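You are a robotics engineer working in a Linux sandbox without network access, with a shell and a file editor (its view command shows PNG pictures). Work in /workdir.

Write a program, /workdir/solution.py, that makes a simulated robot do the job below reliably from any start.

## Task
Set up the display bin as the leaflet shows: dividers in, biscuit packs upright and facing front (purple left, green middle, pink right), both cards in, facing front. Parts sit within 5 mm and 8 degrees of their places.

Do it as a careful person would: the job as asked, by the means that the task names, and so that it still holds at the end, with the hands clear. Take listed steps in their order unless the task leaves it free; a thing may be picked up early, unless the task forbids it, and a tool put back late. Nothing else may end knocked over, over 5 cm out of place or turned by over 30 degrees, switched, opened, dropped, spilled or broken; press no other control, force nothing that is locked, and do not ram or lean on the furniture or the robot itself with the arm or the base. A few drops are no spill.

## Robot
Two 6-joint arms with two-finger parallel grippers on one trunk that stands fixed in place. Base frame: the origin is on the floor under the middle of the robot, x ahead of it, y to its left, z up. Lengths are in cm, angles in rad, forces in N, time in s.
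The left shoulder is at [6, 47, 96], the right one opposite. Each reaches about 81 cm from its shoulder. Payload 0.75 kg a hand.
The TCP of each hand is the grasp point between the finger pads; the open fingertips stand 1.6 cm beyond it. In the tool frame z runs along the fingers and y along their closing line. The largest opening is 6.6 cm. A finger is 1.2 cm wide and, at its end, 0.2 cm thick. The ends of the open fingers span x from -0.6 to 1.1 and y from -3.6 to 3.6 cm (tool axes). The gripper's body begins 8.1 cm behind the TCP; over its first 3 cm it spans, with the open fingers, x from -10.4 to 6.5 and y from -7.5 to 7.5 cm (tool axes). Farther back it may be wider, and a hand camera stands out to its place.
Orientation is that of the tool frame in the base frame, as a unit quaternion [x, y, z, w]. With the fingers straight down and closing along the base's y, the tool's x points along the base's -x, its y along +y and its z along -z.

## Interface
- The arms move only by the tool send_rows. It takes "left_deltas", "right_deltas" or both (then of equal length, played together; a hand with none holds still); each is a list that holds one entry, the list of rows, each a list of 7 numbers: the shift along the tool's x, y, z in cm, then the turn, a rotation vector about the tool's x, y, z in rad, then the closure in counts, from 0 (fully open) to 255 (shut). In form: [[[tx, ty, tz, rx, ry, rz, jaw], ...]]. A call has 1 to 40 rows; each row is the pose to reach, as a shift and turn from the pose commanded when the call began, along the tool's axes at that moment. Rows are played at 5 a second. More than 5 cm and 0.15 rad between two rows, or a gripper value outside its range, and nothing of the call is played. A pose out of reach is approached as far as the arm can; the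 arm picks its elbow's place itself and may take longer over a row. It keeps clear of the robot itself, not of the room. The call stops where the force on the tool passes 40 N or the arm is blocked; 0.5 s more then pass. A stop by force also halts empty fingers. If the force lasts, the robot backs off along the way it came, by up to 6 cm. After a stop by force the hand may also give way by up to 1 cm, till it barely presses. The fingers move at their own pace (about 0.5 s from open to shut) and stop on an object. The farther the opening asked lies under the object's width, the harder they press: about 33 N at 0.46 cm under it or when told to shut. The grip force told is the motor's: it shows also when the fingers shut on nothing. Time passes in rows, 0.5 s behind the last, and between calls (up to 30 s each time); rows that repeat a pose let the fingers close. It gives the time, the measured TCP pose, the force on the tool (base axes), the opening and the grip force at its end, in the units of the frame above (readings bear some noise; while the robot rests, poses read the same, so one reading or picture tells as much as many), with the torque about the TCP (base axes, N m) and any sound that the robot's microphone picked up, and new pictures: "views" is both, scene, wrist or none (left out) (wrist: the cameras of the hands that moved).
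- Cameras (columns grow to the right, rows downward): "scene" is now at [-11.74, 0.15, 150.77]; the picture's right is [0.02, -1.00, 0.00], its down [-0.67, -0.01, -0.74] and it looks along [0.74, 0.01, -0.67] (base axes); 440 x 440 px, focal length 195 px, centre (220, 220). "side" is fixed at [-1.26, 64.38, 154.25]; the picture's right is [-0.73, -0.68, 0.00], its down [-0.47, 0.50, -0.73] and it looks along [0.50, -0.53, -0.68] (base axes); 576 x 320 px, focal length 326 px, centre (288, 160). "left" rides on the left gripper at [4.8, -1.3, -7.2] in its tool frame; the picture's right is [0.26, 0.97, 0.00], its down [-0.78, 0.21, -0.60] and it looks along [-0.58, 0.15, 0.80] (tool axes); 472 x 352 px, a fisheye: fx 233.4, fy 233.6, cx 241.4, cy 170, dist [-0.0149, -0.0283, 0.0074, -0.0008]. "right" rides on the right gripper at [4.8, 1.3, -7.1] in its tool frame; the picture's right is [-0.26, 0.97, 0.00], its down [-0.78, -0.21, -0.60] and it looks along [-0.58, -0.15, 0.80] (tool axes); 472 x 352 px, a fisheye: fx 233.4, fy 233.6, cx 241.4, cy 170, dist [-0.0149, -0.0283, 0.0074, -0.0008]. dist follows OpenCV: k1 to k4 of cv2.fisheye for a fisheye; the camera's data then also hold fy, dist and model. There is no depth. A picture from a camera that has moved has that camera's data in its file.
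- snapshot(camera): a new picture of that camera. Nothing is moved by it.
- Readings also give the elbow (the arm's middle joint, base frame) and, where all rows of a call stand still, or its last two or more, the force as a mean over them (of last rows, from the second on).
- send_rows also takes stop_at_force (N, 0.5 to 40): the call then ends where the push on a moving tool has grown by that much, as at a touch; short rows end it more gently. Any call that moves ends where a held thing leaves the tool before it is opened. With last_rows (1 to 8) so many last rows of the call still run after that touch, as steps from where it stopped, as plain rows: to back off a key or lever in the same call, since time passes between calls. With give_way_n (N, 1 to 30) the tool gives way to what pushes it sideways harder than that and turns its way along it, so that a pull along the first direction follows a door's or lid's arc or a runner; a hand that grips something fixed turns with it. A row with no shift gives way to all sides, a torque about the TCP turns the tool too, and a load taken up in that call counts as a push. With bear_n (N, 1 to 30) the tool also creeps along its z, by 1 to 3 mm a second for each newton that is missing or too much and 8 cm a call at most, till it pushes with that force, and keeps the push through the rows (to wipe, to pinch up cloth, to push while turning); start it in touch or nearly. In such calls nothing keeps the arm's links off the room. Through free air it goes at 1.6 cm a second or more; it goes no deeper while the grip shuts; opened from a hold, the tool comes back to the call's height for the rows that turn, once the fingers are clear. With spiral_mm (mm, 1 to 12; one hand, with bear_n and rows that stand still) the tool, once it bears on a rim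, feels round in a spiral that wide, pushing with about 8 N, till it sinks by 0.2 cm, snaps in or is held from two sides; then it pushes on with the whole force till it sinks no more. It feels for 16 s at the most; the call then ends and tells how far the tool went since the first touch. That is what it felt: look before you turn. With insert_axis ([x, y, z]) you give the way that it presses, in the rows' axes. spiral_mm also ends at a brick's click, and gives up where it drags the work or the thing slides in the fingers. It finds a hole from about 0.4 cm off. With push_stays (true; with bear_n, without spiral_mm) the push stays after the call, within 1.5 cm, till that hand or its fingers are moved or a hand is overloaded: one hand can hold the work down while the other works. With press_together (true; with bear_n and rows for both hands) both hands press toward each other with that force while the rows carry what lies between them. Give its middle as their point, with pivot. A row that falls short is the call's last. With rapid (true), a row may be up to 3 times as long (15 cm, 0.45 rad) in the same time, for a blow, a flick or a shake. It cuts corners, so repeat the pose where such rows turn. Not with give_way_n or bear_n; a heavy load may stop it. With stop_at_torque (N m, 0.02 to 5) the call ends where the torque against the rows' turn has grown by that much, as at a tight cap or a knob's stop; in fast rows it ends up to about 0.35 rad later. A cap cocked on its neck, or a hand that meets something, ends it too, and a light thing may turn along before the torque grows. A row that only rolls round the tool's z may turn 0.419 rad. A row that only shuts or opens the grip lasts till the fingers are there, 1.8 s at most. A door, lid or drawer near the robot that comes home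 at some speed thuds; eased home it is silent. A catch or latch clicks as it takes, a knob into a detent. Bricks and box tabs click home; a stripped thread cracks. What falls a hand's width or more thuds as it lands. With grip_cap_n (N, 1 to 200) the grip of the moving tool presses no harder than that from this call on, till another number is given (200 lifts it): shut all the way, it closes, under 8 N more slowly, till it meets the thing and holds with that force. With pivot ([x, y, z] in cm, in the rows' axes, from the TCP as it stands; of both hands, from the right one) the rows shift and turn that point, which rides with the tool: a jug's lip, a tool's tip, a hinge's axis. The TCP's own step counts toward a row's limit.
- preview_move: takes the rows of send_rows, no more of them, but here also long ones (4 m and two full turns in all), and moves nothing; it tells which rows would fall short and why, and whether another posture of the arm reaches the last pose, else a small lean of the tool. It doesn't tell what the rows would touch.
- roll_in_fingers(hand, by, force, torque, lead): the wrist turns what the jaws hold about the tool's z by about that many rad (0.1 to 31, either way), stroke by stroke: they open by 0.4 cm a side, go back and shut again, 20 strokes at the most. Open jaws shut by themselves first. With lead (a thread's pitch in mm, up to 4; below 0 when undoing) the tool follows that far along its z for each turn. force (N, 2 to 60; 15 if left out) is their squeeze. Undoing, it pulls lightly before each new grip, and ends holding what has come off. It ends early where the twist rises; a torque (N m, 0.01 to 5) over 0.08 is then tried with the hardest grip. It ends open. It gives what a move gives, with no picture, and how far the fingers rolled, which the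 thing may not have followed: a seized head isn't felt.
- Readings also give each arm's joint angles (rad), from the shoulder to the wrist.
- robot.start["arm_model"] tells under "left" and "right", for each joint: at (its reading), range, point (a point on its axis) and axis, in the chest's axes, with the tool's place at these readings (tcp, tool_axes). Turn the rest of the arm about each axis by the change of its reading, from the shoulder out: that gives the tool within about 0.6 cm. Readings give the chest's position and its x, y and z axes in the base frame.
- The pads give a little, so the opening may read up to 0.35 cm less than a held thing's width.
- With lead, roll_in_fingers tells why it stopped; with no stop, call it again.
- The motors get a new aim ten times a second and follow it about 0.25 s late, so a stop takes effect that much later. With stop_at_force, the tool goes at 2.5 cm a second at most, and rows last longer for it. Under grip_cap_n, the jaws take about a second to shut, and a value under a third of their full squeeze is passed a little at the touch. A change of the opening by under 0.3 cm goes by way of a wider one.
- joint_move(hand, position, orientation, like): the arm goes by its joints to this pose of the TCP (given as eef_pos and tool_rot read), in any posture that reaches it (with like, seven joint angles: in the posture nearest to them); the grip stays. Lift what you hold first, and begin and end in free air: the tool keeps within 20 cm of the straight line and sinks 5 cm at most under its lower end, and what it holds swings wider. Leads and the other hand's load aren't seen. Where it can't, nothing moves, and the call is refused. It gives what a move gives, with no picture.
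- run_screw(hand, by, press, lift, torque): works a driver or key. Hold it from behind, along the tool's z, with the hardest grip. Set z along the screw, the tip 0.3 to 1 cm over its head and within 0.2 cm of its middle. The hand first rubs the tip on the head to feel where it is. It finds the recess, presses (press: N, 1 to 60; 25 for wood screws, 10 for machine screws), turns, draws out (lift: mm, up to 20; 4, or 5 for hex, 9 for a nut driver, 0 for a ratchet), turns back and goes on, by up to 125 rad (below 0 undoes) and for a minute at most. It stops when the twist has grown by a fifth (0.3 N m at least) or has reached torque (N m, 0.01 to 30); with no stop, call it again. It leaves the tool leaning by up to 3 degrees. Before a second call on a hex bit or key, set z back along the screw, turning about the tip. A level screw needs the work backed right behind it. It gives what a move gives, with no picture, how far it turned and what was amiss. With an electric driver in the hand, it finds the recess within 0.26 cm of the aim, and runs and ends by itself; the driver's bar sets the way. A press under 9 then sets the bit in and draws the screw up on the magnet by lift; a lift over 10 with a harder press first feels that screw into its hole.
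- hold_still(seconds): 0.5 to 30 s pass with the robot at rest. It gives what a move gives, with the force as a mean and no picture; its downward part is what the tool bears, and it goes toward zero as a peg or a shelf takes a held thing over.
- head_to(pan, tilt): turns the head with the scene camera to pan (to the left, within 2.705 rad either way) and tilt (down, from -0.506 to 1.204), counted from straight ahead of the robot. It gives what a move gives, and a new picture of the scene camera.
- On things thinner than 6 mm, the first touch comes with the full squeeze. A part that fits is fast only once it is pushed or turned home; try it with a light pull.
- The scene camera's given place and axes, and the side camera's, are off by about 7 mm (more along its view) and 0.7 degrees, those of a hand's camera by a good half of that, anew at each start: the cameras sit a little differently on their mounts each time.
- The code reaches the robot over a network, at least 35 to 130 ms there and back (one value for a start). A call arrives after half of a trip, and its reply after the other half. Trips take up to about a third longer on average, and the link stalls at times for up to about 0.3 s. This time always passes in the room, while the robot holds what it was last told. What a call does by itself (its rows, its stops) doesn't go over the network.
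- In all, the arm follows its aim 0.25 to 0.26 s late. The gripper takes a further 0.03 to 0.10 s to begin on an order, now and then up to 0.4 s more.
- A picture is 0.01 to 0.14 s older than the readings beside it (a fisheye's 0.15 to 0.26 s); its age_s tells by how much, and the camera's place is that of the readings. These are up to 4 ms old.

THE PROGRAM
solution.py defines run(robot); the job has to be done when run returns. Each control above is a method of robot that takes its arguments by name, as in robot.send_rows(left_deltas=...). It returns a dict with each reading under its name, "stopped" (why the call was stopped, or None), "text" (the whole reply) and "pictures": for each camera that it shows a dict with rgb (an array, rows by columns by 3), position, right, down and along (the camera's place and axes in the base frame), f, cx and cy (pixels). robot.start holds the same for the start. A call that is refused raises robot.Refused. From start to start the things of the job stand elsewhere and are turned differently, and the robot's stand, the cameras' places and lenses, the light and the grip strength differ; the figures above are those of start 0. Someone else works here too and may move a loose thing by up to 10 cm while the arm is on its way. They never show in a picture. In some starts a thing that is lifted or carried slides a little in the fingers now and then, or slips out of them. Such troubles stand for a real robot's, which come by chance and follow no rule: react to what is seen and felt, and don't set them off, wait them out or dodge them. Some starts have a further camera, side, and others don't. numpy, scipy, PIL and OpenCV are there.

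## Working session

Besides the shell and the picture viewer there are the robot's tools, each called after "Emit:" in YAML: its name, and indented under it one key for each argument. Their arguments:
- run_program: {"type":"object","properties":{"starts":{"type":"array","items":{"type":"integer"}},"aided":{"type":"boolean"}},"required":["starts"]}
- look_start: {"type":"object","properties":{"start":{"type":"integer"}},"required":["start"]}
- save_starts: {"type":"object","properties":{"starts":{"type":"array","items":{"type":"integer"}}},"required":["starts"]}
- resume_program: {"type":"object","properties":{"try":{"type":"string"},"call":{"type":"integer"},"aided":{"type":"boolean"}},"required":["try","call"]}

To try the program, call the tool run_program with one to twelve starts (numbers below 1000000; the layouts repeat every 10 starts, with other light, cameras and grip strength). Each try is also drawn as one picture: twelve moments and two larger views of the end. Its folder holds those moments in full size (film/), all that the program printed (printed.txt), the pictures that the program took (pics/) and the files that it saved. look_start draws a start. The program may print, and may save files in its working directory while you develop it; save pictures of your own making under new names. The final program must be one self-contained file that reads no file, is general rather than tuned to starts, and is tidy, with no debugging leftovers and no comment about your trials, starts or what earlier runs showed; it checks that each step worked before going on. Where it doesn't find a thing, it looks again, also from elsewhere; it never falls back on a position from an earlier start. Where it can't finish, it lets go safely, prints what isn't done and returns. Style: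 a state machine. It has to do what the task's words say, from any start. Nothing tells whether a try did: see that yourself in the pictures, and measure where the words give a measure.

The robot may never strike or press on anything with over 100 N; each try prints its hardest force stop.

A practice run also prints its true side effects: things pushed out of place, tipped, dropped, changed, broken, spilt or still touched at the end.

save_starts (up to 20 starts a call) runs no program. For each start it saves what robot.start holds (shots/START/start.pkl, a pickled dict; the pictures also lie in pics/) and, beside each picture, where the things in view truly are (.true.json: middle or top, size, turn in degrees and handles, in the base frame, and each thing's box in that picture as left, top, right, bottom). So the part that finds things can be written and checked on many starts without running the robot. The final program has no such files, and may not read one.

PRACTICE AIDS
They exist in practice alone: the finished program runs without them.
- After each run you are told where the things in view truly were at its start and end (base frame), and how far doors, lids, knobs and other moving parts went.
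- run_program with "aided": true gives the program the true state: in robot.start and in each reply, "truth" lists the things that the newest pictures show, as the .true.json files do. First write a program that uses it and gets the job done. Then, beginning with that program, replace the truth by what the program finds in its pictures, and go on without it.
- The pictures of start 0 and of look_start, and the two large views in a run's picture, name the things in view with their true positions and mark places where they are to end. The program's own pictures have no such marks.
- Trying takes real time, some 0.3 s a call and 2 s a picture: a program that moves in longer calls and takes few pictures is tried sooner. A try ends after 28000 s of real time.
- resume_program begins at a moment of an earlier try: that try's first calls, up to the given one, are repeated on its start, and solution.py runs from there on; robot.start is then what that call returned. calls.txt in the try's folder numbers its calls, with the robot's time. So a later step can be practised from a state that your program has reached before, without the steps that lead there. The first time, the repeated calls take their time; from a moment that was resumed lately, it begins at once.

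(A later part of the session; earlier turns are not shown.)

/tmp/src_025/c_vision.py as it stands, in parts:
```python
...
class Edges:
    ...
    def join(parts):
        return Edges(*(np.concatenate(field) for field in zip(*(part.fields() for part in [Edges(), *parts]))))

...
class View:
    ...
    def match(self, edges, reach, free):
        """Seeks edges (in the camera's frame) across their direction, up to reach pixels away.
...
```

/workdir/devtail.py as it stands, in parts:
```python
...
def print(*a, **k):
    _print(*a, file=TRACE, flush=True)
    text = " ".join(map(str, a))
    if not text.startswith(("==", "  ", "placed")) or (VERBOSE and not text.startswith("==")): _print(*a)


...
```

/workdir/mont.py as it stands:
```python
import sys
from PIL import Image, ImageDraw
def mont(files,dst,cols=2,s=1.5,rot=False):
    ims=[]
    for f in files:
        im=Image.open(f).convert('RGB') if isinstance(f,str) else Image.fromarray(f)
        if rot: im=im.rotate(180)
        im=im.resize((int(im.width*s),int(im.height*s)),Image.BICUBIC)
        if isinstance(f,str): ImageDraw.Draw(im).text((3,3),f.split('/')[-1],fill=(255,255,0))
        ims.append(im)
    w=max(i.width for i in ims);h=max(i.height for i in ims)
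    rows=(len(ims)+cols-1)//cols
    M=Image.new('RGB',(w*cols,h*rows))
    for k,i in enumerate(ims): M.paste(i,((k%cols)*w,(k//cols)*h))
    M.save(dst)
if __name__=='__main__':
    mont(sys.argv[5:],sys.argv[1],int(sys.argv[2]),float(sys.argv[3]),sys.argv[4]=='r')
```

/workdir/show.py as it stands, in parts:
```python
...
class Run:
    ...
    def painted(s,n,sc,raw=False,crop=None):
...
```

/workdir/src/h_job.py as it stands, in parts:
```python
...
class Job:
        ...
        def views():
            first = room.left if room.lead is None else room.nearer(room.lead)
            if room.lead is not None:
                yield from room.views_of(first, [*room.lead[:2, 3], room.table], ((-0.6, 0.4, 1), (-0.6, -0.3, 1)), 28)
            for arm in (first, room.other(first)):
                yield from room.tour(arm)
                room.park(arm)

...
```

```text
truly, at the end (base frame, cm): bin divider middle [50.7, 5.0, 77.5], turned -177.0 degrees; bin divider middle [51.1, -3.5, 77.5], turned -178.0 degrees; price ticket middle [41.1, 0.4, 77.1], turned -88.0 degrees; header card middle [61.3, 1.1, 82.7], turned -88.0 degrees; blueberry biscuit pack middle [54.0, 9.5, 77.2], turned -88.0 degrees; blueberry biscuit pack middle [47.6, 8.8, 77.2], turned -88.0 degrees; blueberry biscuit pack middle [44.4, 8.7, 77.2], turned -88.0 degrees; blueberry biscuit pack middle [57.2, 9.7, 77.2], turned -88.0 degrees; blueberry biscuit pack middle [50.8, 9.1, 77.2], turned -88.0 degrees; matcha biscuit pack middle [44.4, 0.3, 77.3], turned -88.0 degrees; matcha biscuit pack middle [54.0, 0.7, 77.3], turned -88.0 degrees; matcha biscuit pack middle [47.6, 0.6, 77.3], turned -88.0 degrees; matcha biscuit pack middle [50.8, 0.6, 77.3], turned -88.0 degrees; matcha biscuit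 pack middle [57.2, 0.8, 77.3], turned -88.0 degrees; strawberry biscuit pack middle [57.9, -7.7, 77.2], turned -88.0 degrees; strawberry biscuit pack middle [51.5, -7.7, 77.2], turned -88.0 degrees
left divider, shift_pack: a pack is not where it was
push from [73.71 31.08] -94 expect [73.96 28.29] -36
push from [63.39 19.93] -90 expect [63.21 18.98] -71
push from [ 61.85 -20.31] -75 expect [ 60.8  -17.98] -96
header card, take_plate: the right fingers shut to 0.00 cm, not to 0.25
header card, take_plate: the right hand met something on its way down
calls 1111 pictures 214 robot time 1712.7 real 1320 cpu 127

start 14: the program ran to its end; ended at 1872 s after 1214 calls; force stops 0; side effects: none; picture: runs/026_start14/film.png
truly, at the start (base frame, cm): bin divider middle [66.1, -37.5, 77.6], turned -84.0 degrees; bin divider middle [69.1, -37.2, 77.6], turned -84.0 degrees; price ticket middle [63.0, -37.8, 77.0], turned -84.0 degrees; header card middle [72.1, -36.9, 78.2], turned -84.0 degrees; blueberry biscuit pack middle [52.4, -44.6, 75.0], turned -85.0 degrees; blueberry biscuit pack middle [39.2, 21.8, 75.0], turned -110.0 degrees; blueberry biscuit pack middle [67.2, 32.6, 75.0], turned -95.0 degrees; blueberry biscuit pack middle [33.9, -30.1, 75.0], turned -103.0 degrees; blueberry biscuit pack middle [51.6, 20.8, 75.0], turned -107.0 degrees; matcha biscuit pack middle [48.1, -32.5, 75.0], turned -99.0 degrees; matcha biscuit pack middle [55.2, 34.0, 75.0], turned -81.0 degrees; matcha biscuit pack middle [40.7, -42.3, 75.0], turned -84.0 degrees; matcha biscuit pack middle [54.3, 44.1, 75.0], turned -76.0 degrees; matcha biscuit pack middle [77.6, 35.0, 75.0], turned -115.0 degrees; strawberry biscuit pack middle [46.7, 33.0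, 75.0], turned -81.0 degrees; strawberry biscuit pack middle [33.4, -13.3, 75.0], turned -99.0 degrees
truly, at the end (base frame, cm): bin divider middle [50.9, 4.7, 77.5], turned -177.0 degrees; bin divider middle [51.3, -3.8, 77.5], turned -177.0 degrees; price ticket middle [41.4, -0.1, 77.1], turned -87.0 degrees; header card middle [61.5, 0.9, 82.7], turned -87.0 degrees; blueberry biscuit pack middle [53.9, 9.3, 77.3], turned -87.0 degrees; blueberry biscuit pack middle [50.8, 8.7, 77.3], turned -87.0 degrees; blueberry biscuit pack middle [44.5, 8.3, 77.2], turned -87.0 degrees; blueberry biscuit pack middle [57.0, 9.4, 77.3], turned -87.0 degrees; blueberry biscuit pack middle [47.7, 8.8, 77.2], turned -87.0 degrees; matcha biscuit pack middle [47.8, 0.3, 77.3], turned -87.0 degrees; matcha biscuit pack middle [54.2, 0.4, 77.3], turned -87.0 degrees; matcha biscuit pack middle [51.3, 0.7, 77.2], turned -87.0 degrees; matcha biscuit pack middle [57.4, 0.5, 77.3], turned -87.0 degrees; matcha biscuit pack middle [44.7, -0.1, 77.3], turned -87.0 degrees; strawberry biscuit pack middle [51.7, -8.3, 77.2], turned -87.0 degrees; strawberry biscuit pack middle [45.3, -8.3, 77.2], turned -87.0 degrees
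left divider, shift_pack: a pack is not where it was
left divider, pull_rack: the right hand met something on its way down
left divider, pull_rack: the right hand met something on its way down
push from [67.02 32.5 ] -94 expect [66.16 32.72] -74
purple pack 1, take_pack: the left hand was stopped
push from [77.46 34.96] -115 expect [77.67 30.63] -19
push from [77.4  33.98] -76 expect [78.14 31.73] -28
push from [77.78 33.66] -63 expect [78.63 31.94] -25
calls 1214 pictures 234 robot time 1872.2 real 1406 cpu 146

start 15: the program ran to its end; ended at 2917 s after 1806 calls; force stops 0; side effects: none; picture: runs/026_start15/film.png
truly, at the start (base frame, cm): bin divider middle [65.7, -36.3, 77.6], turned -98.0 degrees; bin divider middle [68.7, -36.7, 77.6], turned -98.0 degrees; price ticket middle [62.6, -35.9, 77.0], turned -98.0 degrees; header card middle [71.7, -37.1, 78.2], turned -98.0 degrees; blueberry biscuit pack middle [66.0, -53.1, 75.0], turned 118.0 degrees; blueberry biscuit pack middle [35.5, 9.8, 75.0], turned -62.0 degrees; blueberry biscuit pack middle [63.5, 28.0, 75.0], turned -92.0 degrees; blueberry biscuit pack middle [32.7, -31.2, 75.0], turned -129.0 degrees; blueberry biscuit pack middle [45.7, 15.6, 75.0], turned -75.0 degrees; matcha biscuit pack middle [51.7, -36.8, 75.0], turned -76.0 degrees; matcha biscuit pack middle [55.5, 21.0, 75.0], turned -94.0 degrees; matcha biscuit pack middle [53.3, -53.9, 75.0], turned -56.0 degrees; matcha biscuit pack middle [52.4, 34.7, 75.0], turned -81.0 degrees; matcha biscuit pack middle [64.6, 41.6, 75.0], turned -96.0 degrees; strawberry biscuit pack middle [43.3, 28.7, 75.0], turned -92.0 degrees; strawberry biscuit pack middle [45.6, -25.3, 75.0], turned -90.0 degrees
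truly, at the end (base frame, cm): bin divider middle [51.6, 0.3, 77.5], turned -177.0 degrees; bin divider middle [52.0, -8.4, 77.5], turned -178.0 degrees; price ticket middle [42.1, -4.5, 77.1], turned -88.0 degrees; header card middle [62.2, -3.7, 82.7], turned -88.0 degrees; blueberry biscuit pack middle [60.6, -50.1, 75.0], turned 6.0 degrees; blueberry biscuit pack middle [48.4, 4.2, 77.2], turned -88.0 degrees; blueberry biscuit pack middle [58.0, 4.7, 77.2], turned -88.0 degrees; blueberry biscuit pack middle [51.6, 4.4, 77.2], turned -88.0 degrees; blueberry biscuit pack middle [54.8, 4.4, 77.2], turned -88.0 degrees; matcha biscuit pack middle [48.5, -4.3, 77.3], turned -88.0 degrees; matcha biscuit pack middle [58.0, -3.8, 77.3], turned -88.0 degrees; matcha biscuit pack middle [51.7, -4.3, 77.3], turned -88.0 degrees; matcha biscuit pack middle [54.9, -3.9, 77.3], turned -88.0 degrees; matcha biscuit pack middle [45.3, -4.3, 77.3], turned -88.0 degrees; strawberry biscuit pack middle [58.8, -12.1, 77.2], turned -88.0 degrees; strawberry biscuit pack middle [52.4, -12.5, 77.2], turned -88.0 degrees
left divider, shift_pack: the left fingers shut to 0.00 cm, not to 5.80
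left divider, shift_pack: a pack is not where it was
push from [ 66.24 -52.05] 119 expect [ 64.96 -50.05] 167
purple pack 2, hand_over: the right hand was stopped on its way
purple pack 1, take_pack: no purple pack is to be seen
purple pack 1, take_pack: no purple pack is to be seen
purple pack 1, take_pack: no purple pack is to be seen
purple pack 1, take_pack: no purple pack is to be seen
purple pack 1, take_pack: no purple pack is to be seen
purple pack 1, take_pack: no purple pack is to be seen
purple pack 1, take_pack: no purple pack is to be seen
purple pack 1, take_pack: no purple pack is to be seen
purple pack 1, take_pack: no purple pack is to be seen
pink pack 3, push_pack: the left hand met something on its way down
pink pack 3, push_pack: the left hand met something on its way down
pink pack 3, push_pack: the left hand met something on its way down
pink pack 3, push_pack: the left hand met something on its way down
pink pack 1, push_pack: the left hand met something on its way down
pink pack 1, push_pack: the left hand met something on its way down
pink pack 1, push_pack: the left hand met something on its way down
pink pack 1, push_pack: the left hand met something on its way down
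pink pack 1, push_pack: the left hand met something on its way down
pink pack 1, push_pack: the left hand met something on its way down
pink pack 1, push_pack: the left hand met something on its way down
pink pack 1, push_pack: the left hand met something on its way down
pink pack 1, push_pack: the left hand met something on its way down
calls 1806 pictures 393 robot time 2917.2 real 2000 cpu 263

start 16: the program ran to its end; ended at 2011 s after 1218 calls; force stops 0; side effects: none; picture: runs/026_start16/film.png
truly, at the start (base frame, cm): bin divider middle [71.3, -37.5, 77.6], turned -59.0 degrees; bin divider middle [73.9, -36.0, 77.6], turned -59.0 degrees; price ticket middle [68.6, -39.1, 77.0], turned -59.0 degrees; header card middle [76.5, -34.4, 78.2], turned -59.0 degrees; blueberry biscuit pack middle [54.0, -44.3, 75.0], turned -78.0 degrees; blueberry biscuit pack middle [45.0, 21.5, 75.0], turned -110.0 degrees; blueberry biscuit pack middle [62.3, 31.1, 75.0], turned -98.0 degrees; blueberry biscuit pack middle [39.5, -31.9, 75.0], turned -131.0 degrees; blueberry biscuit pack middle [54.8, 20.1, 75.0], turned -90.0 degrees; matcha biscuit pack middle [52.6, -33.9, 75.0], turned -87.0 degrees; matcha biscuit pack middle [52.8, 32.7, 75.0], turned -99.0 degrees; matcha biscuit pack middle [39.2, -44.3, 75.0], turned -51.0 degrees; matcha biscuit pack middle [57.0, 44.7, 75.0], turned -91.0 degrees; matcha biscuit pack middle [73.8, 34.4, 75.0], turned -97.0 degrees; strawberry biscuit pack middle [43.9, 32.3, 75.0], turned -107.0 degrees; strawberry biscuit pack middle [45.6, -19.8, 75.0], turned -75.0 degrees
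truly, at the end (base frame, cm): bin divider middle [50.8, 4.1, 77.5], turned 178.0 degrees; bin divider middle [50.4, -4.5, 77.5], turned 177.0 degrees; price ticket middle [40.7, 0.2, 77.1], turned -93.0 degrees; header card middle [60.9, -0.7, 82.7], turned -93.0 degrees; blueberry biscuit pack middle [54.4, 8.2, 77.2], turned -93.0 degrees; blueberry biscuit pack middle [44.8, 8.4, 77.2], turned -93.0 degrees; blueberry biscuit pack middle [48.0, 8.3, 77.2], turned -93.0 degrees; blueberry biscuit pack middle [57.5, 8.1, 77.3], turned -93.0 degrees; blueberry biscuit pack middle [51.2, 8.3, 77.2], turned -93.0 degrees; matcha biscuit pack middle [47.3, 0.2, 77.3], turned -93.0 degrees; matcha biscuit pack middle [53.7, -0.5, 77.3], turned -92.0 degrees; matcha biscuit pack middle [50.5, -0.1, 77.3], turned -92.0 degrees; matcha biscuit pack middle [56.9, -0.4, 77.3], turned -93.0 degrees; matcha biscuit pack middle [44.2, 0.1, 77.3], turned -93.0 degrees; strawberry biscuit pack middle [53.6, -8.9, 77.2], turned -93.0 degrees; strawberry biscuit pack middle [50.4, -8.7, 77.2], turned -93.0 degrees
left divider, pull_rack: the right hand met something on its way down
left divider, pull_rack: the right hand met something on its way down
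left divider, pull_rack: the right hand met something on its way down
left divider, pull_rack: the right hand met something on its way down
purple pack 4, take_pack: a pack is not where it was
purple pack 3, take_pack: the left hand was stopped
push from [73.74 34.82] -97 expect [76.51 35.85] -42
push from [65.3  21.41] -96 expect [65.03 20.48] -77
push from [65.46 20.78] -82 expect [65.51 21.75] -63
calls 1218 pictures 231 robot time 2011.2 real 1483 cpu 146

start 17: the program ran to its end; ended at 1778 s after 1251 calls; force stops 0; side effects: w bin header is still touched; picture: runs/026_start17/film.png
truly, at the start (base frame, cm): bin divider middle [75.6, -31.4, 77.6], turned -121.0 degrees; bin divider middle [78.2, -33.0, 77.6], turned -121.0 degrees; price ticket middle [72.9, -29.8, 77.0], turned -121.0 degrees; header card middle [80.8, -34.6, 78.2], turned -121.0 degrees; blueberry biscuit pack middle [57.6, -46.6, 75.0], turned -60.0 degrees; blueberry biscuit pack middle [38.3, 21.2, 75.0], turned -90.0 degrees; blueberry biscuit pack middle [72.2, 33.8, 75.0], turned -78.0 degrees; blueberry biscuit pack middle [34.7, -31.8, 75.0], turned -119.0 degrees; blueberry biscuit pack middle [48.3, 21.2, 75.0], turned -106.0 degrees; matcha biscuit pack middle [56.9, -33.7, 75.0], turned 81.0 degrees; matcha biscuit pack middle [55.4, 33.2, 75.0], turned -56.0 degrees; matcha biscuit pack middle [39.4, -44.5, 75.0], turned -102.0 degrees; matcha biscuit pack middle [55.0, 45.0, 75.0], turned -91.0 degrees; matcha biscuit pack middle [68.2, 45.7, 75.0], turned -115.0 degrees; strawberry biscuit pack middle [34.9, 32.4, 75.0], turned -73.0 degrees; strawberry biscuit pack middle [32.0, -15.1, 75.0], turned -87.0 degrees
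truly, at the end (base frame, cm): bin divider middle [63.2, -7.3, 74.1], turned -136.0 degrees; bin divider middle [42.7, 5.5, 77.5], turned 175.0 degrees; price ticket middle [32.4, 2.0, 77.1], turned -96.0 degrees; header card middle [52.4, -0.4, 92.9], turned -96.0 degrees; blueberry biscuit pack middle [49.3, 9.0, 77.3], turned -95.0 degrees; blueberry biscuit pack middle [43.0, 9.6, 77.3], turned -95.0 degrees; blueberry biscuit pack middle [71.6, 33.7, 75.0], turned -78.0 degrees; blueberry biscuit pack middle [46.1, 9.3, 77.3], turned -95.0 degrees; blueberry biscuit pack middle [39.8, 9.9, 77.3], turned -95.0 degrees; matcha biscuit pack middle [39.0, 1.3, 77.3], turned -95.0 degrees; matcha biscuit pack middle [48.5, 0.5, 77.3], turned -95.0 degrees; matcha biscuit pack middle [42.2, 0.9, 77.3], turned -95.0 degrees; matcha biscuit pack middle [45.3, 0.6, 77.3], turned -95.0 degrees; matcha biscuit pack middle [35.8, 1.6, 77.3], turned -96.0 degrees; strawberry biscuit pack middle [35.0, -6.8, 77.3], turned -95.0 degrees; strawberry biscuit pack middle [44.5, -7.9, 77.3], turned -95.0 degrees
left divider, insert: the right hand was stopped on its way
right divider, take_plate: the rack holds no divider
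right divider, take_plate: the rack holds no divider
right divider, take_plate: the rack holds no divider
right divider, take_plate: the rack holds no divider
right divider, take_plate: the rack holds no divider
right divider, take_plate: the rack holds no divider
right divider, take_plate: the rack holds no divider
right divider, take_plate: the rack holds no divider
right divider, take_plate: the rack holds no divider
purple pack 2, take_pack: a pack is not where it was
purple pack 1, push_pack: the left hand met something on its way down
purple pack 1, push_pack: the left hand met something on its way down
purple pack 1, push_pack: the left hand met something on its way down
purple pack 1, push_pack: the left hand met something on its way down
purple pack 1, push_pack: the left hand met something on its way down
purple pack 1, push_pack: the left hand met something on its way down
purple pack 1, push_pack: the left hand met something on its way down
purple pack 1, push_pack: the left hand met something on its way down
purple pack 1, push_pack: the left hand met something on its way down
green pack 3, hand_over: the left hand has no free way
pink pack 5, take_pack: a pack is not where it was
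header card, insert: the bin is not where it was
header card, insert: the bin is not where it was
header card, insert: the bin is not where it was
header card, insert: the bin is not where it was
header card, insert: the bin is not where it was
header card, insert: the bin is not where it was
header card, insert: the bin is not where it was
header card, insert: the bin is not where it was
header card, insert: the bin is not where it was
calls 1251 pictures 224 robot time 1778.1 real 1346 cpu 147

start 18: the program ran to its end; ended at 1749 s after 1117 calls; force stops 0; side effects: none; picture: runs/026_start18/film.png
truly, at the start (base frame, cm): bin divider middle [73.3, -34.9, 77.6], turned -109.0 degrees; bin divider middle [76.1, -35.8, 77.6], turned -109.0 degrees; price ticket middle [70.3, -33.8, 77.0], turned -109.0 degrees; header card middle [79.0, -36.8, 78.2], turned -109.0 degrees; blueberry biscuit pack middle [57.7, -44.2, 75.0], turned -152.0 degrees; blueberry biscuit pack middle [35.5, 17.1, 75.0], turned -83.0 degrees; blueberry biscuit pack middle [62.3, 32.4, 75.0], turned -92.0 degrees; blueberry biscuit pack middle [33.6, -23.4, 75.0], turned -62.0 degrees; blueberry biscuit pack middle [46.0, 20.7, 75.0], turned -70.0 degrees; matcha biscuit pack middle [47.4, -33.0, 75.0], turned -59.0 degrees; matcha biscuit pack middle [54.3, 33.2, 75.0], turned -86.0 degrees; matcha biscuit pack middle [36.6, -40.5, 75.0], turned -59.0 degrees; matcha biscuit pack middle [54.7, 48.6, 75.0], turned -113.0 degrees; matcha biscuit pack middle [76.8, 39.5, 75.0], turned -103.0 degrees; strawberry biscuit pack middle [40.9, 33.3, 75.0], turned -112.0 degrees; strawberry biscuit pack middle [45.3, -21.6, 75.0], turned -77.0 degrees
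truly, at the end (base frame, cm): bin divider middle [50.1, 4.9, 77.5], turned -178.0 degrees; bin divider middle [50.5, -3.7, 77.5], turned -178.0 degrees; price ticket middle [40.6, 0.2, 77.1], turned -88.0 degrees; header card middle [60.7, 1.0, 82.7], turned -88.0 degrees; blueberry biscuit pack middle [53.4, 9.3, 77.2], turned -88.0 degrees; blueberry biscuit pack middle [43.8, 8.6, 77.2], turned -88.0 degrees; blueberry biscuit pack middle [50.2, 9.0, 77.2], turned -88.0 degrees; blueberry biscuit pack middle [56.6, 9.4, 77.2], turned -88.0 degrees; blueberry biscuit pack middle [47.0, 8.8, 77.2], turned -88.0 degrees; matcha biscuit pack middle [50.2, 0.5, 77.3], turned -88.0 degrees; matcha biscuit pack middle [53.7, 0.6, 77.2], turned -88.0 degrees; matcha biscuit pack middle [47.0, 0.5, 77.3], turned -88.0 degrees; matcha biscuit pack middle [56.6, 0.7, 77.3], turned -88.0 degrees; matcha biscuit pack middle [44.1, 0.3, 77.3], turned -88.0 degrees; strawberry biscuit pack middle [54.1, -7.7, 77.2], turned -88.0 degrees; strawberry biscuit pack middle [50.9, -7.9, 77.2], turned -88.0 degrees
left divider, pull_rack: the right hand met something on its way down
push from [77.25 39.25] -103 expect [77.56 35.64] -27
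push from [77.81 38.45] -55 expect [78.88 36.85] -17
push from [64.37 21.47] -97 expect [63.52 21.73] -77
calls 1117 pictures 220 robot time 1749.2 real 1336 cpu 134

start 19: the program ran to its end; ended at 2026 s after 1275 calls; force stops 0; side effects: none; picture: runs/026_start19/film.png
truly, at the start (base frame, cm): bin divider middle [67.0, -41.1, 77.6], turned -75.0 degrees; bin divider middle [69.9, -40.3, 77.6], turned -75.0 degrees; price ticket middle [63.9, -41.9, 77.0], turned -75.0 degrees; header card middle [72.8, -39.5, 78.2], turned -75.0 degrees; blueberry biscuit pack middle [54.8, -52.7, 75.0], turned -84.0 degrees; blueberry biscuit pack middle [37.1, 17.1, 75.0], turned -47.0 degrees; blueberry biscuit pack middle [67.3, 27.6, 75.0], turned -48.0 degrees; blueberry biscuit pack middle [35.1, -27.5, 75.0], turned -75.0 degrees; blueberry biscuit pack middle [56.0, 16.0, 75.0], turned -94.0 degrees; matcha biscuit pack middle [54.6, -38.3, 75.0], turned -67.0 degrees; matcha biscuit pack middle [57.6, 26.9, 75.0], turned -87.0 degrees; matcha biscuit pack middle [32.3, -47.0, 75.0], turned -47.0 degrees; matcha biscuit pack middle [53.2, 38.6, 75.0], turned -108.0 degrees; matcha biscuit pack middle [66.4, 43.9, 75.0], turned -80.0 degrees; strawberry biscuit pack middle [34.6, 28.3, 75.0], turned -74.0 degrees; strawberry biscuit pack middle [35.5, -14.7, 75.0], turned -119.0 degrees
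truly, at the end (base frame, cm): bin divider middle [40.5, -0.2, 77.5], turned -176.0 degrees; bin divider middle [41.1, -8.8, 77.5], turned -176.0 degrees; price ticket middle [31.1, -5.2, 77.1], turned -86.0 degrees; header card middle [51.0, -3.9, 82.7], turned -86.0 degrees; blueberry biscuit pack middle [36.9, 3.8, 77.3], turned -86.0 degrees; blueberry biscuit pack middle [33.7, 3.5, 77.3], turned -86.0 degrees; blueberry biscuit pack middle [46.5, 4.2, 77.3], turned -86.0 degrees; blueberry biscuit pack middle [40.1, 4.2, 77.3], turned -86.0 degrees; blueberry biscuit pack middle [43.3, 4.0, 77.3], turned -86.0 degrees; matcha biscuit pack middle [37.5, -4.8, 77.3], turned -86.0 degrees; matcha biscuit pack middle [47.1, -4.2, 77.3], turned -86.0 degrees; matcha biscuit pack middle [40.7, -4.5, 77.3], turned -86.0 degrees; matcha biscuit pack middle [43.9, -4.5, 77.3], turned -86.0 degrees; matcha biscuit pack middle [34.4, -5.2, 77.3], turned -86.0 degrees; strawberry biscuit pack middle [47.7, -12.7, 77.3], turned -86.0 degrees; strawberry biscuit pack middle [35.0, -13.4, 77.3], turned -86.0 degrees
left divider, pull_rack: the right hand met something on its way down
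push from [66.89 43.59] -81 expect [66.87 42.61] -62
push from [65.69 14.78] -106 expect [64.   15.26] -65
push from [65.61 14.77] -107 expect [63.93 15.26] -66
push from [65.55 14.78] -107 expect [63.87 15.28] -66
push from [65.59 14.82] -107 expect [63.91 15.32] -66
push from [65.61 14.77] -107 expect [63.93 15.26] -66
push from [65.59 14.78] -107 expect [63.91 15.28] -66
push from [65.57 14.5 ] -93 expect [65.79 15.45] -73
push from [65.62 14.51] -92 expect [65.83 15.45] -73
push from [65.61 14.46] -92 expect [65.83 15.41] -73
push from [65.58 14.5 ] -93 expect [65.8  15.45] -73
push from [65.61 14.49] -93 expect [65.83 15.44] -74
push from [65.59 14.47] -93 expect [65.81 15.42] -73
push from [65.59 14.45] -93 expect [65.81 15.39] -74
push from [65.6  14.51] -93 expect [65.82 15.46] -73
push from [65.58 14.51] -92 expect [65.36 13.56] -73
push from [65.94 13.95] -74 expect [66.03 12.98] -55
putting the bin back, return_bin: the right hand was stopped
putting the bin back, return_bin: the right hand was stopped
putting the bin back, return_bin: the right hand was stopped
putting the bin back, return_bin: the right hand was stopped
putting the bin back, return_bin: the right hand was stopped
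putting the bin back, return_bin: the right hand was stopped
putting the bin back, return_bin: the right hand was stopped
putting the bin back, return_bin: the right hand was stopped
putting the bin back, return_bin: the right hand was stopped
calls 1275 pictures 234 robot time 2025.6 real 1489 cpu 170

start 1: the program ran to its end; ended at 1254 s after 705 calls; force stops 0; side effects: none; picture: runs/026_start1/film.png
truly, at the start (base frame, cm): bin divider middle [67.9, -32.4, 77.6], turned -123.0 degrees; bin divider middle [70.4, -34.0, 77.6], turned -123.0 degrees; price ticket middle [65.2, -30.7, 77.0], turned -123.0 degrees; header card middle [72.9, -35.7, 78.2], turned -123.0 degrees; blueberry biscuit pack middle [55.2, -46.9, 75.0], turned -82.0 degrees; blueberry biscuit pack middle [34.3, 18.8, 75.0], turned -81.0 degrees; blueberry biscuit pack middle [71.6, 33.0, 75.0], turned -87.0 degrees; blueberry biscuit pack middle [45.0, -33.9, 75.0], turned -91.0 degrees; blueberry biscuit pack middle [47.4, 20.5, 75.0], turned -112.0 degrees; matcha biscuit pack middle [52.6, -35.3, 75.0], turned -89.0 degrees; matcha biscuit pack middle [54.2, 33.6, 75.0], turned -107.0 degrees; matcha biscuit pack middle [36.6, -45.1, 75.0], turned -77.0 degrees; matcha biscuit pack middle [52.4, 45.2, 75.0], turned -88.0 degrees; matcha biscuit pack middle [62.1, 46.1, 75.0], turned -97.0 degrees; strawberry biscuit pack middle [37.1, 31.9, 75.0], turned -68.0 degrees; strawberry biscuit pack middle [33.7, -15.9, 75.0], turned -52.0 degrees
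truly, at the end (base frame, cm): bin divider middle [67.9, -32.4, 77.6], turned -123.0 degrees; bin divider middle [70.4, -34.0, 77.6], turned -123.0 degrees; price ticket middle [65.2, -30.7, 77.0], turned -123.0 degrees; header card middle [72.9, -35.7, 78.2], turned -123.0 degrees; blueberry biscuit pack middle [55.2, -46.9, 75.0], turned -82.0 degrees; blueberry biscuit pack middle [34.3, 18.8, 75.0], turned -81.0 degrees; blueberry biscuit pack middle [71.6, 33.0, 75.0], turned -87.0 degrees; blueberry biscuit pack middle [45.0, -33.9, 75.0], turned -91.0 degrees; blueberry biscuit pack middle [47.4, 20.5, 75.0], turned -112.0 degrees; matcha biscuit pack middle [52.6, -35.3, 75.0], turned -89.0 degrees; matcha biscuit pack middle [54.2, 33.6, 75.0], turned -107.0 degrees; matcha biscuit pack middle [36.6, -45.1, 75.0], turned -77.0 degrees; matcha biscuit pack middle [52.4, 45.2, 75.0], turned -88.0 degrees; matcha biscuit pack middle [62.1, 46.1, 75.0], turned -97.0 degrees; strawberry biscuit pack middle [37.1, 31.9, 75.0], turned -68.0 degrees; strawberry biscuit pack middle [33.7, -15.9, 75.0], turned -52.0 degrees
finding the bin and the rack, survey: the rack is not to be seen
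finding the bin and the rack, survey: the rack is not to be seen
finding the bin and the rack, survey: the rack is not to be seen
finding the bin and the rack, survey: the rack is not to be seen
finding the bin and the rack, survey: the rack is not to be seen
finding the bin and the rack, survey: the rack is not to be seen
finding the bin and the rack, survey: the rack is not to be seen
finding the bin and the rack, survey: the rack is not to be seen
finding the bin and the rack, survey: the rack is not to be seen
calls 705 pictures 206 robot time 1254.3 real 851 cpu 127

start 67: the program ran to its end; ended at 2115 s after 1561 calls; force stops 0; side effects: w strawberry4 is still touched; picture: runs/026_start67/film.png
truly, at the start (base frame, cm): bin divider middle [75.6, -31.4, 77.6], turned -121.0 degrees; bin divider middle [78.2, -33.0, 77.6], turned -121.0 degrees; price ticket middle [72.9, -29.8, 77.0], turned -121.0 degrees; header card middle [80.8, -34.6, 78.2], turned -121.0 degrees; blueberry biscuit pack middle [57.6, -46.6, 75.0], turned -60.0 degrees; blueberry biscuit pack middle [38.3, 21.2, 75.0], turned -90.0 degrees; blueberry biscuit pack middle [72.2, 33.8, 75.0], turned -78.0 degrees; blueberry biscuit pack middle [34.7, -31.8, 75.0], turned -119.0 degrees; blueberry biscuit pack middle [48.3, 21.2, 75.0], turned -106.0 degrees; matcha biscuit pack middle [56.9, -33.7, 75.0], turned 81.0 degrees; matcha biscuit pack middle [55.4, 33.2, 75.0], turned -56.0 degrees; matcha biscuit pack middle [39.4, -44.5, 75.0], turned -102.0 degrees; matcha biscuit pack middle [55.0, 45.0, 75.0], turned -91.0 degrees; matcha biscuit pack middle [68.2, 45.7, 75.0], turned -115.0 degrees; strawberry biscuit pack middle [34.9, 32.4, 75.0],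 turned -73.0 degrees; strawberry biscuit pack middle [32.0, -15.1, 75.0], turned -87.0 degrees
truly, at the end (base frame, cm): bin divider middle [43.5, 3.9, 77.5], turned 177.0 degrees; bin divider middle [43.0, -4.5, 77.5], turned 177.0 degrees; price ticket middle [67.5, -28.4, 77.0], turned -128.0 degrees; header card middle [74.7, -34.0, 78.2], turned -128.0 degrees; blueberry biscuit pack middle [49.8, 7.8, 77.3], turned -93.0 degrees; blueberry biscuit pack middle [43.4, 8.1, 77.3], turned -93.0 degrees; blueberry biscuit pack middle [71.9, 33.8, 75.0], turned -78.0 degrees; blueberry biscuit pack middle [46.6, 8.1, 77.3], turned -93.0 degrees; blueberry biscuit pack middle [40.2, 8.2, 77.3], turned -93.0 degrees; matcha biscuit pack middle [39.8, -0.2, 77.3], turned -93.0 degrees; matcha biscuit pack middle [49.5, -0.7, 77.3], turned -93.0 degrees; matcha biscuit pack middle [43.0, -0.3, 77.3], turned -93.0 degrees; matcha biscuit pack middle [46.2, -0.5, 77.3], turned -93.0 degrees; matcha biscuit pack middle [36.6, 0.0, 77.3], turned -93.0 degrees; strawberry biscuit pack middle [34.9, 32.4, 75.0], turned -73.0 degrees; strawberry biscuit pack middle [27.4, -22.0, 75.0], turned -1.0 degrees
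 in the right hand
pink pack 2, insert: the pink part does not show in the right hand
pink pack 2, insert: the pink part does not show in the right hand
pink pack 2, insert: the pink part does not show in the right hand
pink pack 2, insert: the pink part does not show in the right hand
pink pack 2, insert: the pink part does not show in the right hand
pink pack 2, insert: the pink part does not show in the right hand
pink pack 2, insert: the pink part does not show in the right hand
pink pack 2, insert: the pink part does not show in the right hand
pink pack 2, insert: the pink part does not show in the right hand
pink pack 1, insert: the pink part does not show in the right hand
pink pack 1, insert: the pink part does not show in the right hand
pink pack 1, insert: the pink part does not show in the right hand
pink pack 1, insert: the pink part does not show in the right hand
pink pack 1, insert: the pink part does not show in the right hand
pink pack 1, insert: the pink part does not show in the right hand
pink pack 1, insert: the pink part does not show in the right hand
pink pack 1, insert: the pink part does not show in the right hand
pink pack 1, insert: the pink part does not show in the right hand
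price ticket, insert: the pink part does not show in the right hand
price ticket, insert: the pink part does not show in the right hand
price ticket, insert: the pink part does not show in the right hand
price ticket, insert: the pink part does not show in the right hand
price ticket, insert: the pink part does not show in the right hand
price ticket, insert: the pink part does not show in the right hand
price ticket, insert: the pink part does not show in the right hand
price ticket, insert: the pink part does not show in the right hand
price ticket, insert: the pink part does not show in the right hand
header card, insert: the pink part does not show in the right hand
header card, insert: the pink part does not show in the right hand
header card, insert: the pink part does not show in the right hand
header card, insert: the pink part does not show in the right hand
header card, insert: the pink part does not show in the right hand
header card, insert: the pink part does not show in the right hand
header card, insert: the pink part does not show in the right hand
header card, insert: the pink part does not show in the right hand
header card, insert: the pink part does not show in the right hand
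calls 1561 pictures 269 robot time 2114.7 real 1635 cpu 195
```

```bash
cd /workdir
for s in 10 11 12 13 14 15 16 17 18 19 67; do echo "--- $s"; grep -n "\[call\|REFUSED" runs/026_start$s/trace.txt | cut -c1-150 | head -6; grep "leaflet" runs/026_start$s/trace.txt; done; ls runs/026_start17; python - <<'E'
import re,numpy as np
for s in (10,11,12,13,14,15,16,17,18,19,67):
    out=[];st=''
    for l in open(f'/workdir/runs/026_start{s}/trace.txt'):
        if l.startswith('=='): st=' '.join(l.split()[1:3])
        m=re.match(r'  grasp (\S+)/(\d+) \[(.*)\] (\S+)',l)
        if m:
            v=np.array(m[3].split(),float)
            if float(m[1])<.6 or np.abs(v[:3]).max()>4 or np.abs(v[3:]).max()>5: out.append(f'{st} {m[1]}/{m[2]} {np.round(v).astype(int)} w{m[4]}')
    print(s,len(out)); print('   '+'\n   '.join(out[:7]))
E
```

```text
--- 10
  leaflet 0.98/320 [70.7   4.61 74.35] -1.5539224245225451
--- 11
  leaflet 0.98/305 [72.21  0.48 74.23] 1.5876119746425672
--- 12
  leaflet 0.96/309 [71.62  4.42 74.35] 0.7584103949631927
--- 13
  leaflet 0.97/311 [70.7   1.67 74.33] -3.131214878484426
--- 14
124:  [call 530] stopped in row 5 (left hand): the held thing left the tool; the commanded pose is now the measured one []
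  leaflet 0.96/313 [72.4  -0.37 74.22] 0.5668501969611361
--- 15
98:  [call 426] stopped in row 8 (right hand): the held thing left the tool; the commanded pose is now the measured one []
  leaflet 0.97/270 [72.15 -3.6  74.32] 1.0685597591708762
--- 16
107:  [call 441] stopped in row 4 (left hand): the held thing left the tool; the commanded pose is now the measured one []
  leaflet 0.97/334 [70.99  7.27 74.3 ] 0.023588962535195653
--- 17
22:  [call 179] stopped in row 19 (right hand): the held thing left the tool; the commanded pose is now the measured one []
  leaflet 0.97/291 [71.11  5.78 74.32] -1.6262106022224607
--- 18
  leaflet 0.97/309 [71.87 -0.36 74.26] 1.0900889818052188
--- 19
357:  [call 1176] None ["right hand out of reach, approached as far as the arm can: row 4 (row 4: the arm would meet the robot's body; short by 0.7 cm
363:  [call 1185] None ["right hand out of reach, approached as far as the arm can: row 4 (row 4: the arm would meet the robot's body; short by 1.0 cm
369:  [call 1194] None ["right hand out of reach, approached as far as the arm can: row 4 (row 4: the arm would meet the robot's body; short by 0.9 cm
375:  [call 1203] None ["right hand out of reach, approached as far as the arm can: row 4 (row 4: the arm would meet the robot's body; short by 0.9 cm
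381:  [call 1212] None ["right hand out of reach, approached as far as the arm can: row 4 (row 4: the arm would meet the robot's body; short by 1.0 cm
387:  [call 1221] None ["right hand out of reach, approached as far as the arm can: row 4 (row 4: the arm would meet the robot's body; short by 0.9 cm
  leaflet 0.97/316 [72.92 -5.02 74.5 ] -0.009454213010981113
--- 67
  leaflet 0.97/292 [71.08  5.75 74.25] -1.7812307762843473
calls.txt
film
film.png
log.pkl
pics
printed.txt
snaps
solution.py
trace.txt
10 38
   405 insert 0.87/49 [ 2 -4  0  0  0  3] w2.02
   722 hand_over 0.53/30 [ 2  2 -1  1  2 -1] w5.76
   728 hand_over 0.53/30 [ 2  2 -1  1  2 -2] w5.76
   733 hand_over 0.53/30 [ 2  2 -2  1  2 -1] w5.76
   738 hand_over 0.53/30 [ 2  2 -1  1  2 -2] w5.76
   743 hand_over 0.53/30 [ 2  2 -1  1  2 -2] w5.76
   748 hand_over 0.53/30 [ 2  2 -1  1  2 -1] w5.76
11 5
   218 insert 1.00/86 [-1  4  0  0  0  0] w0.2
   471 insert 0.56/26 [0 0 0 0 0 1] w2.05
   929 insert 0.54/23 [-3  1  0  0  0 -1] w2.05
   949 insert 0.63/31 [-1 16  0  0  0  2] w2.05
   1015 insert 1.00/82 [-1  5  0  0  0  0] w0.17
12 5
   282 insert 0.97/87 [-2  4  1  0  0  0] w0.18
   447 insert 0.75/59 [ 1 -5  0  0  0  3] w2.03
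   573 insert 0.69/54 [ 1 -4  0  0  0  4] w2.04
   608 hand_over 0.55/32 [ 3 -1 -2  1  1  0] w5.75
   1107 insert 0.99/79 [6 0 0 0 0 0] w0.18
13 2
   206 insert 0.99/87 [0 4 0 0 0 0] w0.19
   594 insert 0.67/29 [ 1 15  0  0  0  1] w2.05
14 2
   738 insert 0.58/30 [ 0 12  0  0  0 -2] w2.04
   1006 insert 0.62/29 [ 0 13  0  0  0 -2] w2.04
15 2
   1213 insert 0.88/50 [-1 -4  0  0  0 -3] w2.05
   1726 insert 1.00/72 [0 5 0 0 0 0] w0.2
16 6
   637 insert 0.90/46 [ 1 -5  0  0  0  4] w2.05
   740 insert 0.68/29 [ 0 12  0  0  0 -4] w2.05
   794 insert 0.72/31 [-1 16  0  0  0  3] w2.05
   933 insert 0.65/30 [ 0 12  0  0  0 -2] w2.05
   1063 insert 0.88/43 [5 3 0 0 0 0] w0.22
   1108 insert 0.95/81 [ 6 -2  0  0  0  4] w0.22
17 6
   193 insert 0.96/87 [-4  4  0  0  0  0] w0.21
   665 insert 0.61/30 [ 0 15  0  0  0 -5] w2.05
   707 insert 0.63/28 [ 0 15  0  0  0 -5] w2.05
   829 insert 0.84/56 [ 1 -6  0  0  0  5] w2.03
   932 insert 0.62/29 [ 0 14  0  0  0 -2] w2.05
   1067 insert 0.96/51 [-3 -2  0  0  0  7] w0.21
18 1
   857 insert 0.64/33 [ 1 23  0  0  0 -4] w2.05
19 6
   211 insert 0.97/74 [-2  5 -1  0  0  0] w0.19
   263 insert 1.00/85 [-1  5  1  0  0  0] w0.19
   444 insert 0.62/30 [ 0 12  0  0  0 -2] w2.05
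   650 insert 0.63/30 [ 0 12  0  0  0 -2] w2.05
   1067 insert 0.56/32 [ 0 17  0  0  0 -5] w2.05
   1140 insert 1.00/80 [-3  5  0  0  0  0] w0.19
67 48
   865 insert 0.55/23 [0 0 0 0 0 0] w2.04
   882 insert 0.53/32 [ 0 14  0  0  0  2] w2.04
   948 insert 0.43/52 [-10  21   0   0   0 -37] w2.04
   959 insert 0.37/54 [-4 -6  0  0  0 -4] w2.04
   971 insert 0.31/59 [ -5 -21   0   0   0 -12] w2.04
   985 insert 0.34/53 [-2 -3  0  0  0 -4] w2.04
   997 insert 0.30/52 [-4  0  0  0  0 -6] w2.04
```

View /workdir/runs/026_start17/film.png

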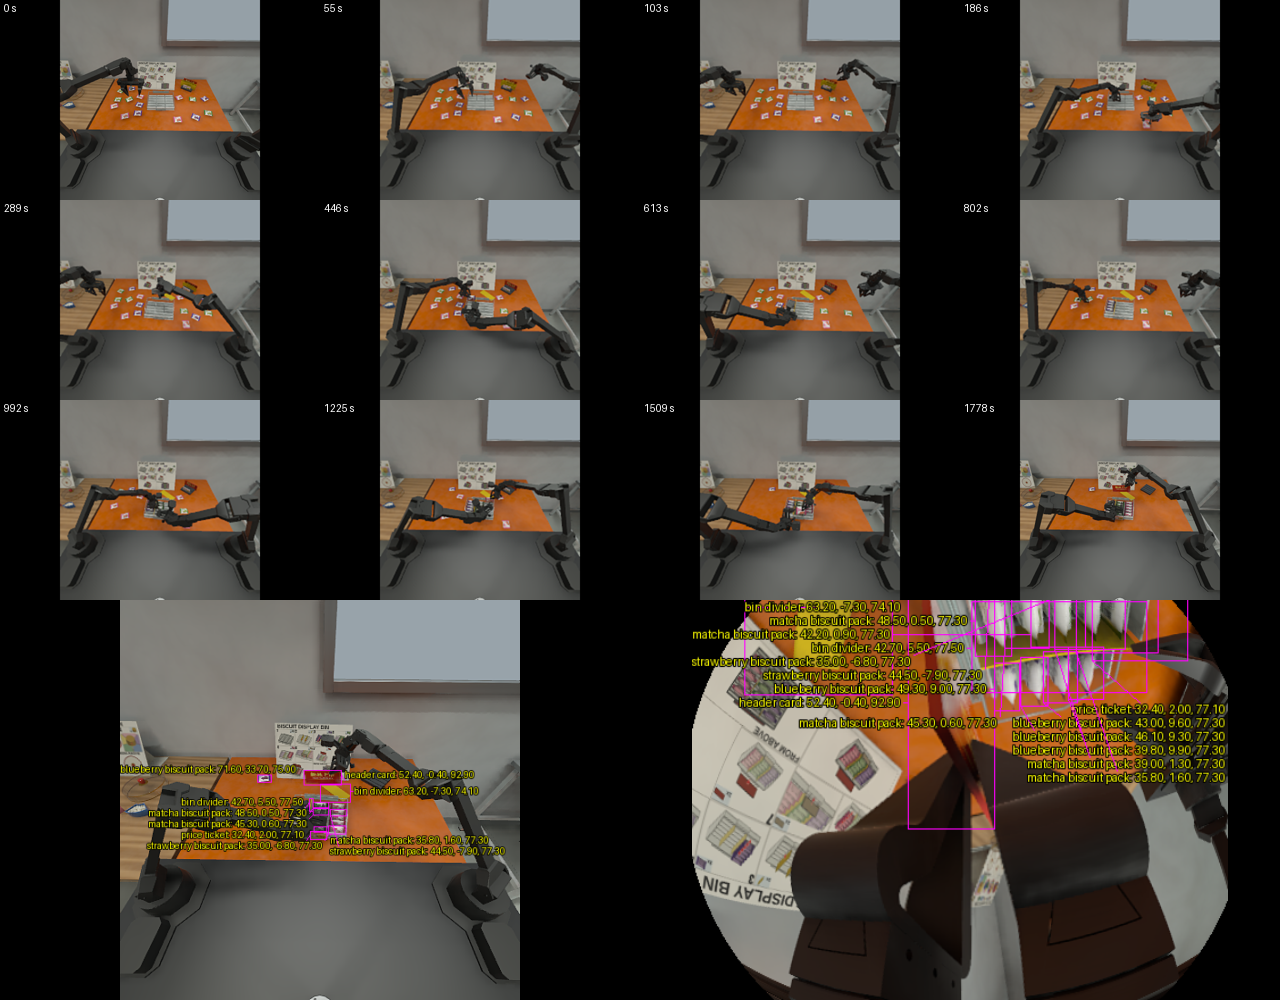

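```bash
cd /workdir; python - <<'E'
from show import *
for s,c in ((14,530),(15,426),(16,441),(17,179)):
    r=Run(f'026_start{s}')
    for k in range(c-4,c+2):
        n,name,kw,rep=r.calls[k]; side='left' if s in(14,16) else 'right'
        rows=kw.get(side+'_deltas',[[]])[0]
        if 'time' in rep: print(s,n,name,len(rows),'t',rep['time'],np.round(rep[side+'_eef_pos'],1),rep[side+'_width'],[l for l in rep['text'].split('\n') if 'sound' in l or 'hear' in l])
print(r.calls[179][3]['text'][:900])
E
```

```text
14 526 send_rows 1 t 806.2 [66.2 34.  78.3] 6.6 []
14 527 send_rows 1 t 807.0 [66.3 34.  78.5] 6.6 []
14 528 send_rows 3 t 808.2 [66.2 34.  76.1] 6.6 []
14 529 send_rows 1 t 809.6 [66.4 34.  76.2] 5.74 []
14 530 send_rows 5 t 811.8 [66.4 34.1 82.2] 3.94 []
14 531 hold_still 0 t 812.9 [66.4 34.1 82.1] 2.33 []
15 422 send_rows 1 t 657.0 [ 62.6 -52.2  78.5] 6.6 []
15 423 send_rows 4 t 658.4 [ 62.7 -52.3  76.2] 6.6 []
15 424 send_rows 1 t 659.7 [ 62.8 -52.3  76.3] 5.74 []
15 425 send_rows 4 t 661.1 [ 62.6 -52.2  82. ] 5.74 []
15 426 send_rows 27 t 663.1 [ 63.3 -50.3  90.2] 4.03 []
15 427 hold_still 0 t 664.1 [ 63.4 -50.6  90.3] 2.31 []
16 438 send_rows 3 t 754.7 [45.5 23.3 78.4] 6.59 []
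16 439 send_rows 4 t 756.1 [45.5 23.3 76.1] 6.59 []
16 440 send_rows 1 t 757.6 [45.5 23.3 76. ] 5.72 []
16 441 send_rows 4 t 759.6 [45.6 23.3 82.1] 3.96 []
16 442 hold_still 0 t 760.7 [45.6 23.3 82.1] 2.23 []
17 175 send_rows 1 t 274.2 [ 68.  -33.7  80.4] 0.21 []
17 176 send_rows 5 t 275.7 [ 68.  -33.7  82.5] 0.21 []
17 177 send_rows 5 t 277.3 [ 68.  -33.7  89.3] 0.21 []
17 178 send_rows 0 t 281.3 [ 68.  -33.7  89.6] 0.21 []
17 179 send_rows 21 t 285.7 [46.6 -0.4 89.6] 0.0 []
17 180 hold_still 0 t 286.8 [46.5 -0.2 89.6] 0.0 []
time: 285.7
left_eef_pos: [36.49, 44.03, 101.32]
left_tool_rot: [0.051, 0.996, -0.004, 0.069]
left_wrist_force: [-0.4, -0.2, 0.7]
left_ft_torque: [0.05, 0.04, 0.02]
left_width: 6.58
left_gripper_force: 0.0
left_joint angles: [0.096, -0.248, 0.0, 2.002, 0.002, 1.251, -0.009]
left_elbow: [4.4, 47.21, 126.51]
right_eef_pos: [46.65, -0.36, 89.56]
right_tool_rot: [-0.027, 0.987, -0.001, 0.157]
right_wrist_force: [4.1, 4.3, 0.0]
right_ft_torque: [-0.09, 0.13, -0.02]
right_width: 0.0
right_gripper_force: 16.1
right_joint angles: [0.934, 0.953, 0.0, 0.618, -0.253, 1.381, 0.901]
right_elbow: [22.61, -24.59, 108.51]
right joints allow a turn about the tool's z of: [2.094, -3.84]
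chest position: [-0.02, -0.0, 96.0]
chest axes: [[1.0, 0.0, 0.0], [0.0, 1.0, 0.0], [0.0, 0.0, 1.0]]
head pan, tilt: [0.016, 0.843]
stopped in row 19 (right hand): the held thing left the tool; the commanded pose is now the
```

```bash
cd /workdir; python - <<'E'
from show import *
ims=[]
def pick(s,lo,hi,k=0,side=None):
    r=Run(f'026_start{s}'); N=[n for n,v in r.views.items() if lo<=n<=hi and (side is None or v['side']==side)]; ims.append(r.painted(N[k],1.0)); print(s,N)
pick(10,722,728); pick(12,608,616); pick(11,929,949,-2); pick(67,882,905,-2); pick(67,905,948,-2); pick(67,948,959,0)
mont(ims,'/workdir/v/a.png',3,1)
E
grep -n "" runs/026_start67/trace.txt | sed -n '/== 865/,/== 971/p' | cut -c1-120; grep -A14 "== 8[0-9][0-9] hand_over" runs/026_start10/trace.txt | tail -12 | cut -c1-120
```

```text
10 [726]
12 [611]
11 [929, 938, 940, 944, 946]
67 [893, 895, 899, 901]
67 [912, 914, 931, 933, 943, 945]
67 [954, 956]
252:== 865 choose t=1358
253:== 865 insert t=1358
254:  grasp 0.84/55 [ 0.3  0.4 -0.3  0.   0.  -0. ] 2.04
255:  off [ 1.08 -0.59  0.53  1.08 -0.31  0.49]
256:  grasp 0.55/23 [-0.   0.3 -0.1  0.   0.   0.2] 2.04
257:pink pack 4, insert: the pink part does not show in the right hand
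258:== 879 recover t=1371
259:== 882 choose t=1377
260:== 882 insert t=1377
261:  grasp 0.84/55 [-0.4  0.1 -0.2  0.   0.   0.1] 2.04
262:  off [ 0.37 -0.34 -0.32  0.37 -0.23 -0.16]
263:  grasp 0.53/32 [ 0.3 14.3 -0.   0.   0.   1.6] 2.04
264:pink pack 4, insert: the pink part does not show in the right hand
265:== 901 recover t=1395
266:== 904 choose t=1400
267:== 904 insert t=1400
268:  grasp 0.84/55 [ 0.4  0.4 -0.2  0.   0.  -0.1] 2.04
269:  off [-0.35  0.58  0.31 -0.35  0.4   0.06]
270:pink pack 4, insert: the right hand met something on its way down
271:== 919 recover t=1416
272:== 922 choose t=1421
273:== 922 insert t=1421
274:  display 0.46/308 [ 0.7  1.2 -0.8 -0.1 -0.  -0.2]
275:pink pack 4, insert: the bin is not where it was
276:== 933 recover t=1430
277:== 936 choose t=1435
278:== 936 insert t=1435
279:  display 0.47/309 [ 0.8  0.8 -1.1 -0.1 -0.  -0.4]
280:pink pack 4, insert: the bin is not where it was
281:== 945 recover t=1443
282:== 948 choose t=1448
283:== 948 insert t=1448
284:  grasp 0.43/52 [-10.1  21.4  -0.1   0.    0.  -37.2] 2.04
285:pink pack 4, insert: the pink part does not show in the right hand
286:== 956 recover t=1455
287:== 959 choose t=1461
288:== 959 give_up t=1461
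289:== 959 choose t=1461
290:== 959 insert t=1461
291:  grasp 0.37/54 [-4.4 -5.6  0.   0.  -0.  -4. ] 2.04
292:pink pack 3, insert: the pink part does not show in the right hand
293:== 968 recover t=1469
294:== 971 choose t=1475
== 835 insert t=1376
  grasp 0.88/49 [-0.6  0.8 -0.4  0.1  0.1 -0.5] 2.05
  off [ 1.23 -2.79  2.83  1.23 -3.08  2.85]
  grasp 0.88/50 [ 0.5 -0.8 -0.3  0.   0.  -0. ] 2.05
  off [-0.45 -0.04 -0.18 -0.45 -0.34 -0.16]
  grasp 0.52/31 [-1.2 16.9 -0.   0.   0.   0.4] 2.05
pink pack 4, insert: the pink part does not show in the right hand
== 865 recover t=1409
== 868 choose t=1414
== 868 insert t=1414
  grasp 0.90/50 [ 0.4 -0.1 -0.3  0.   0.   0.2] 2.05
  off [ 0.49  0.41 -0.79  0.49  0.81 -0.95]
```

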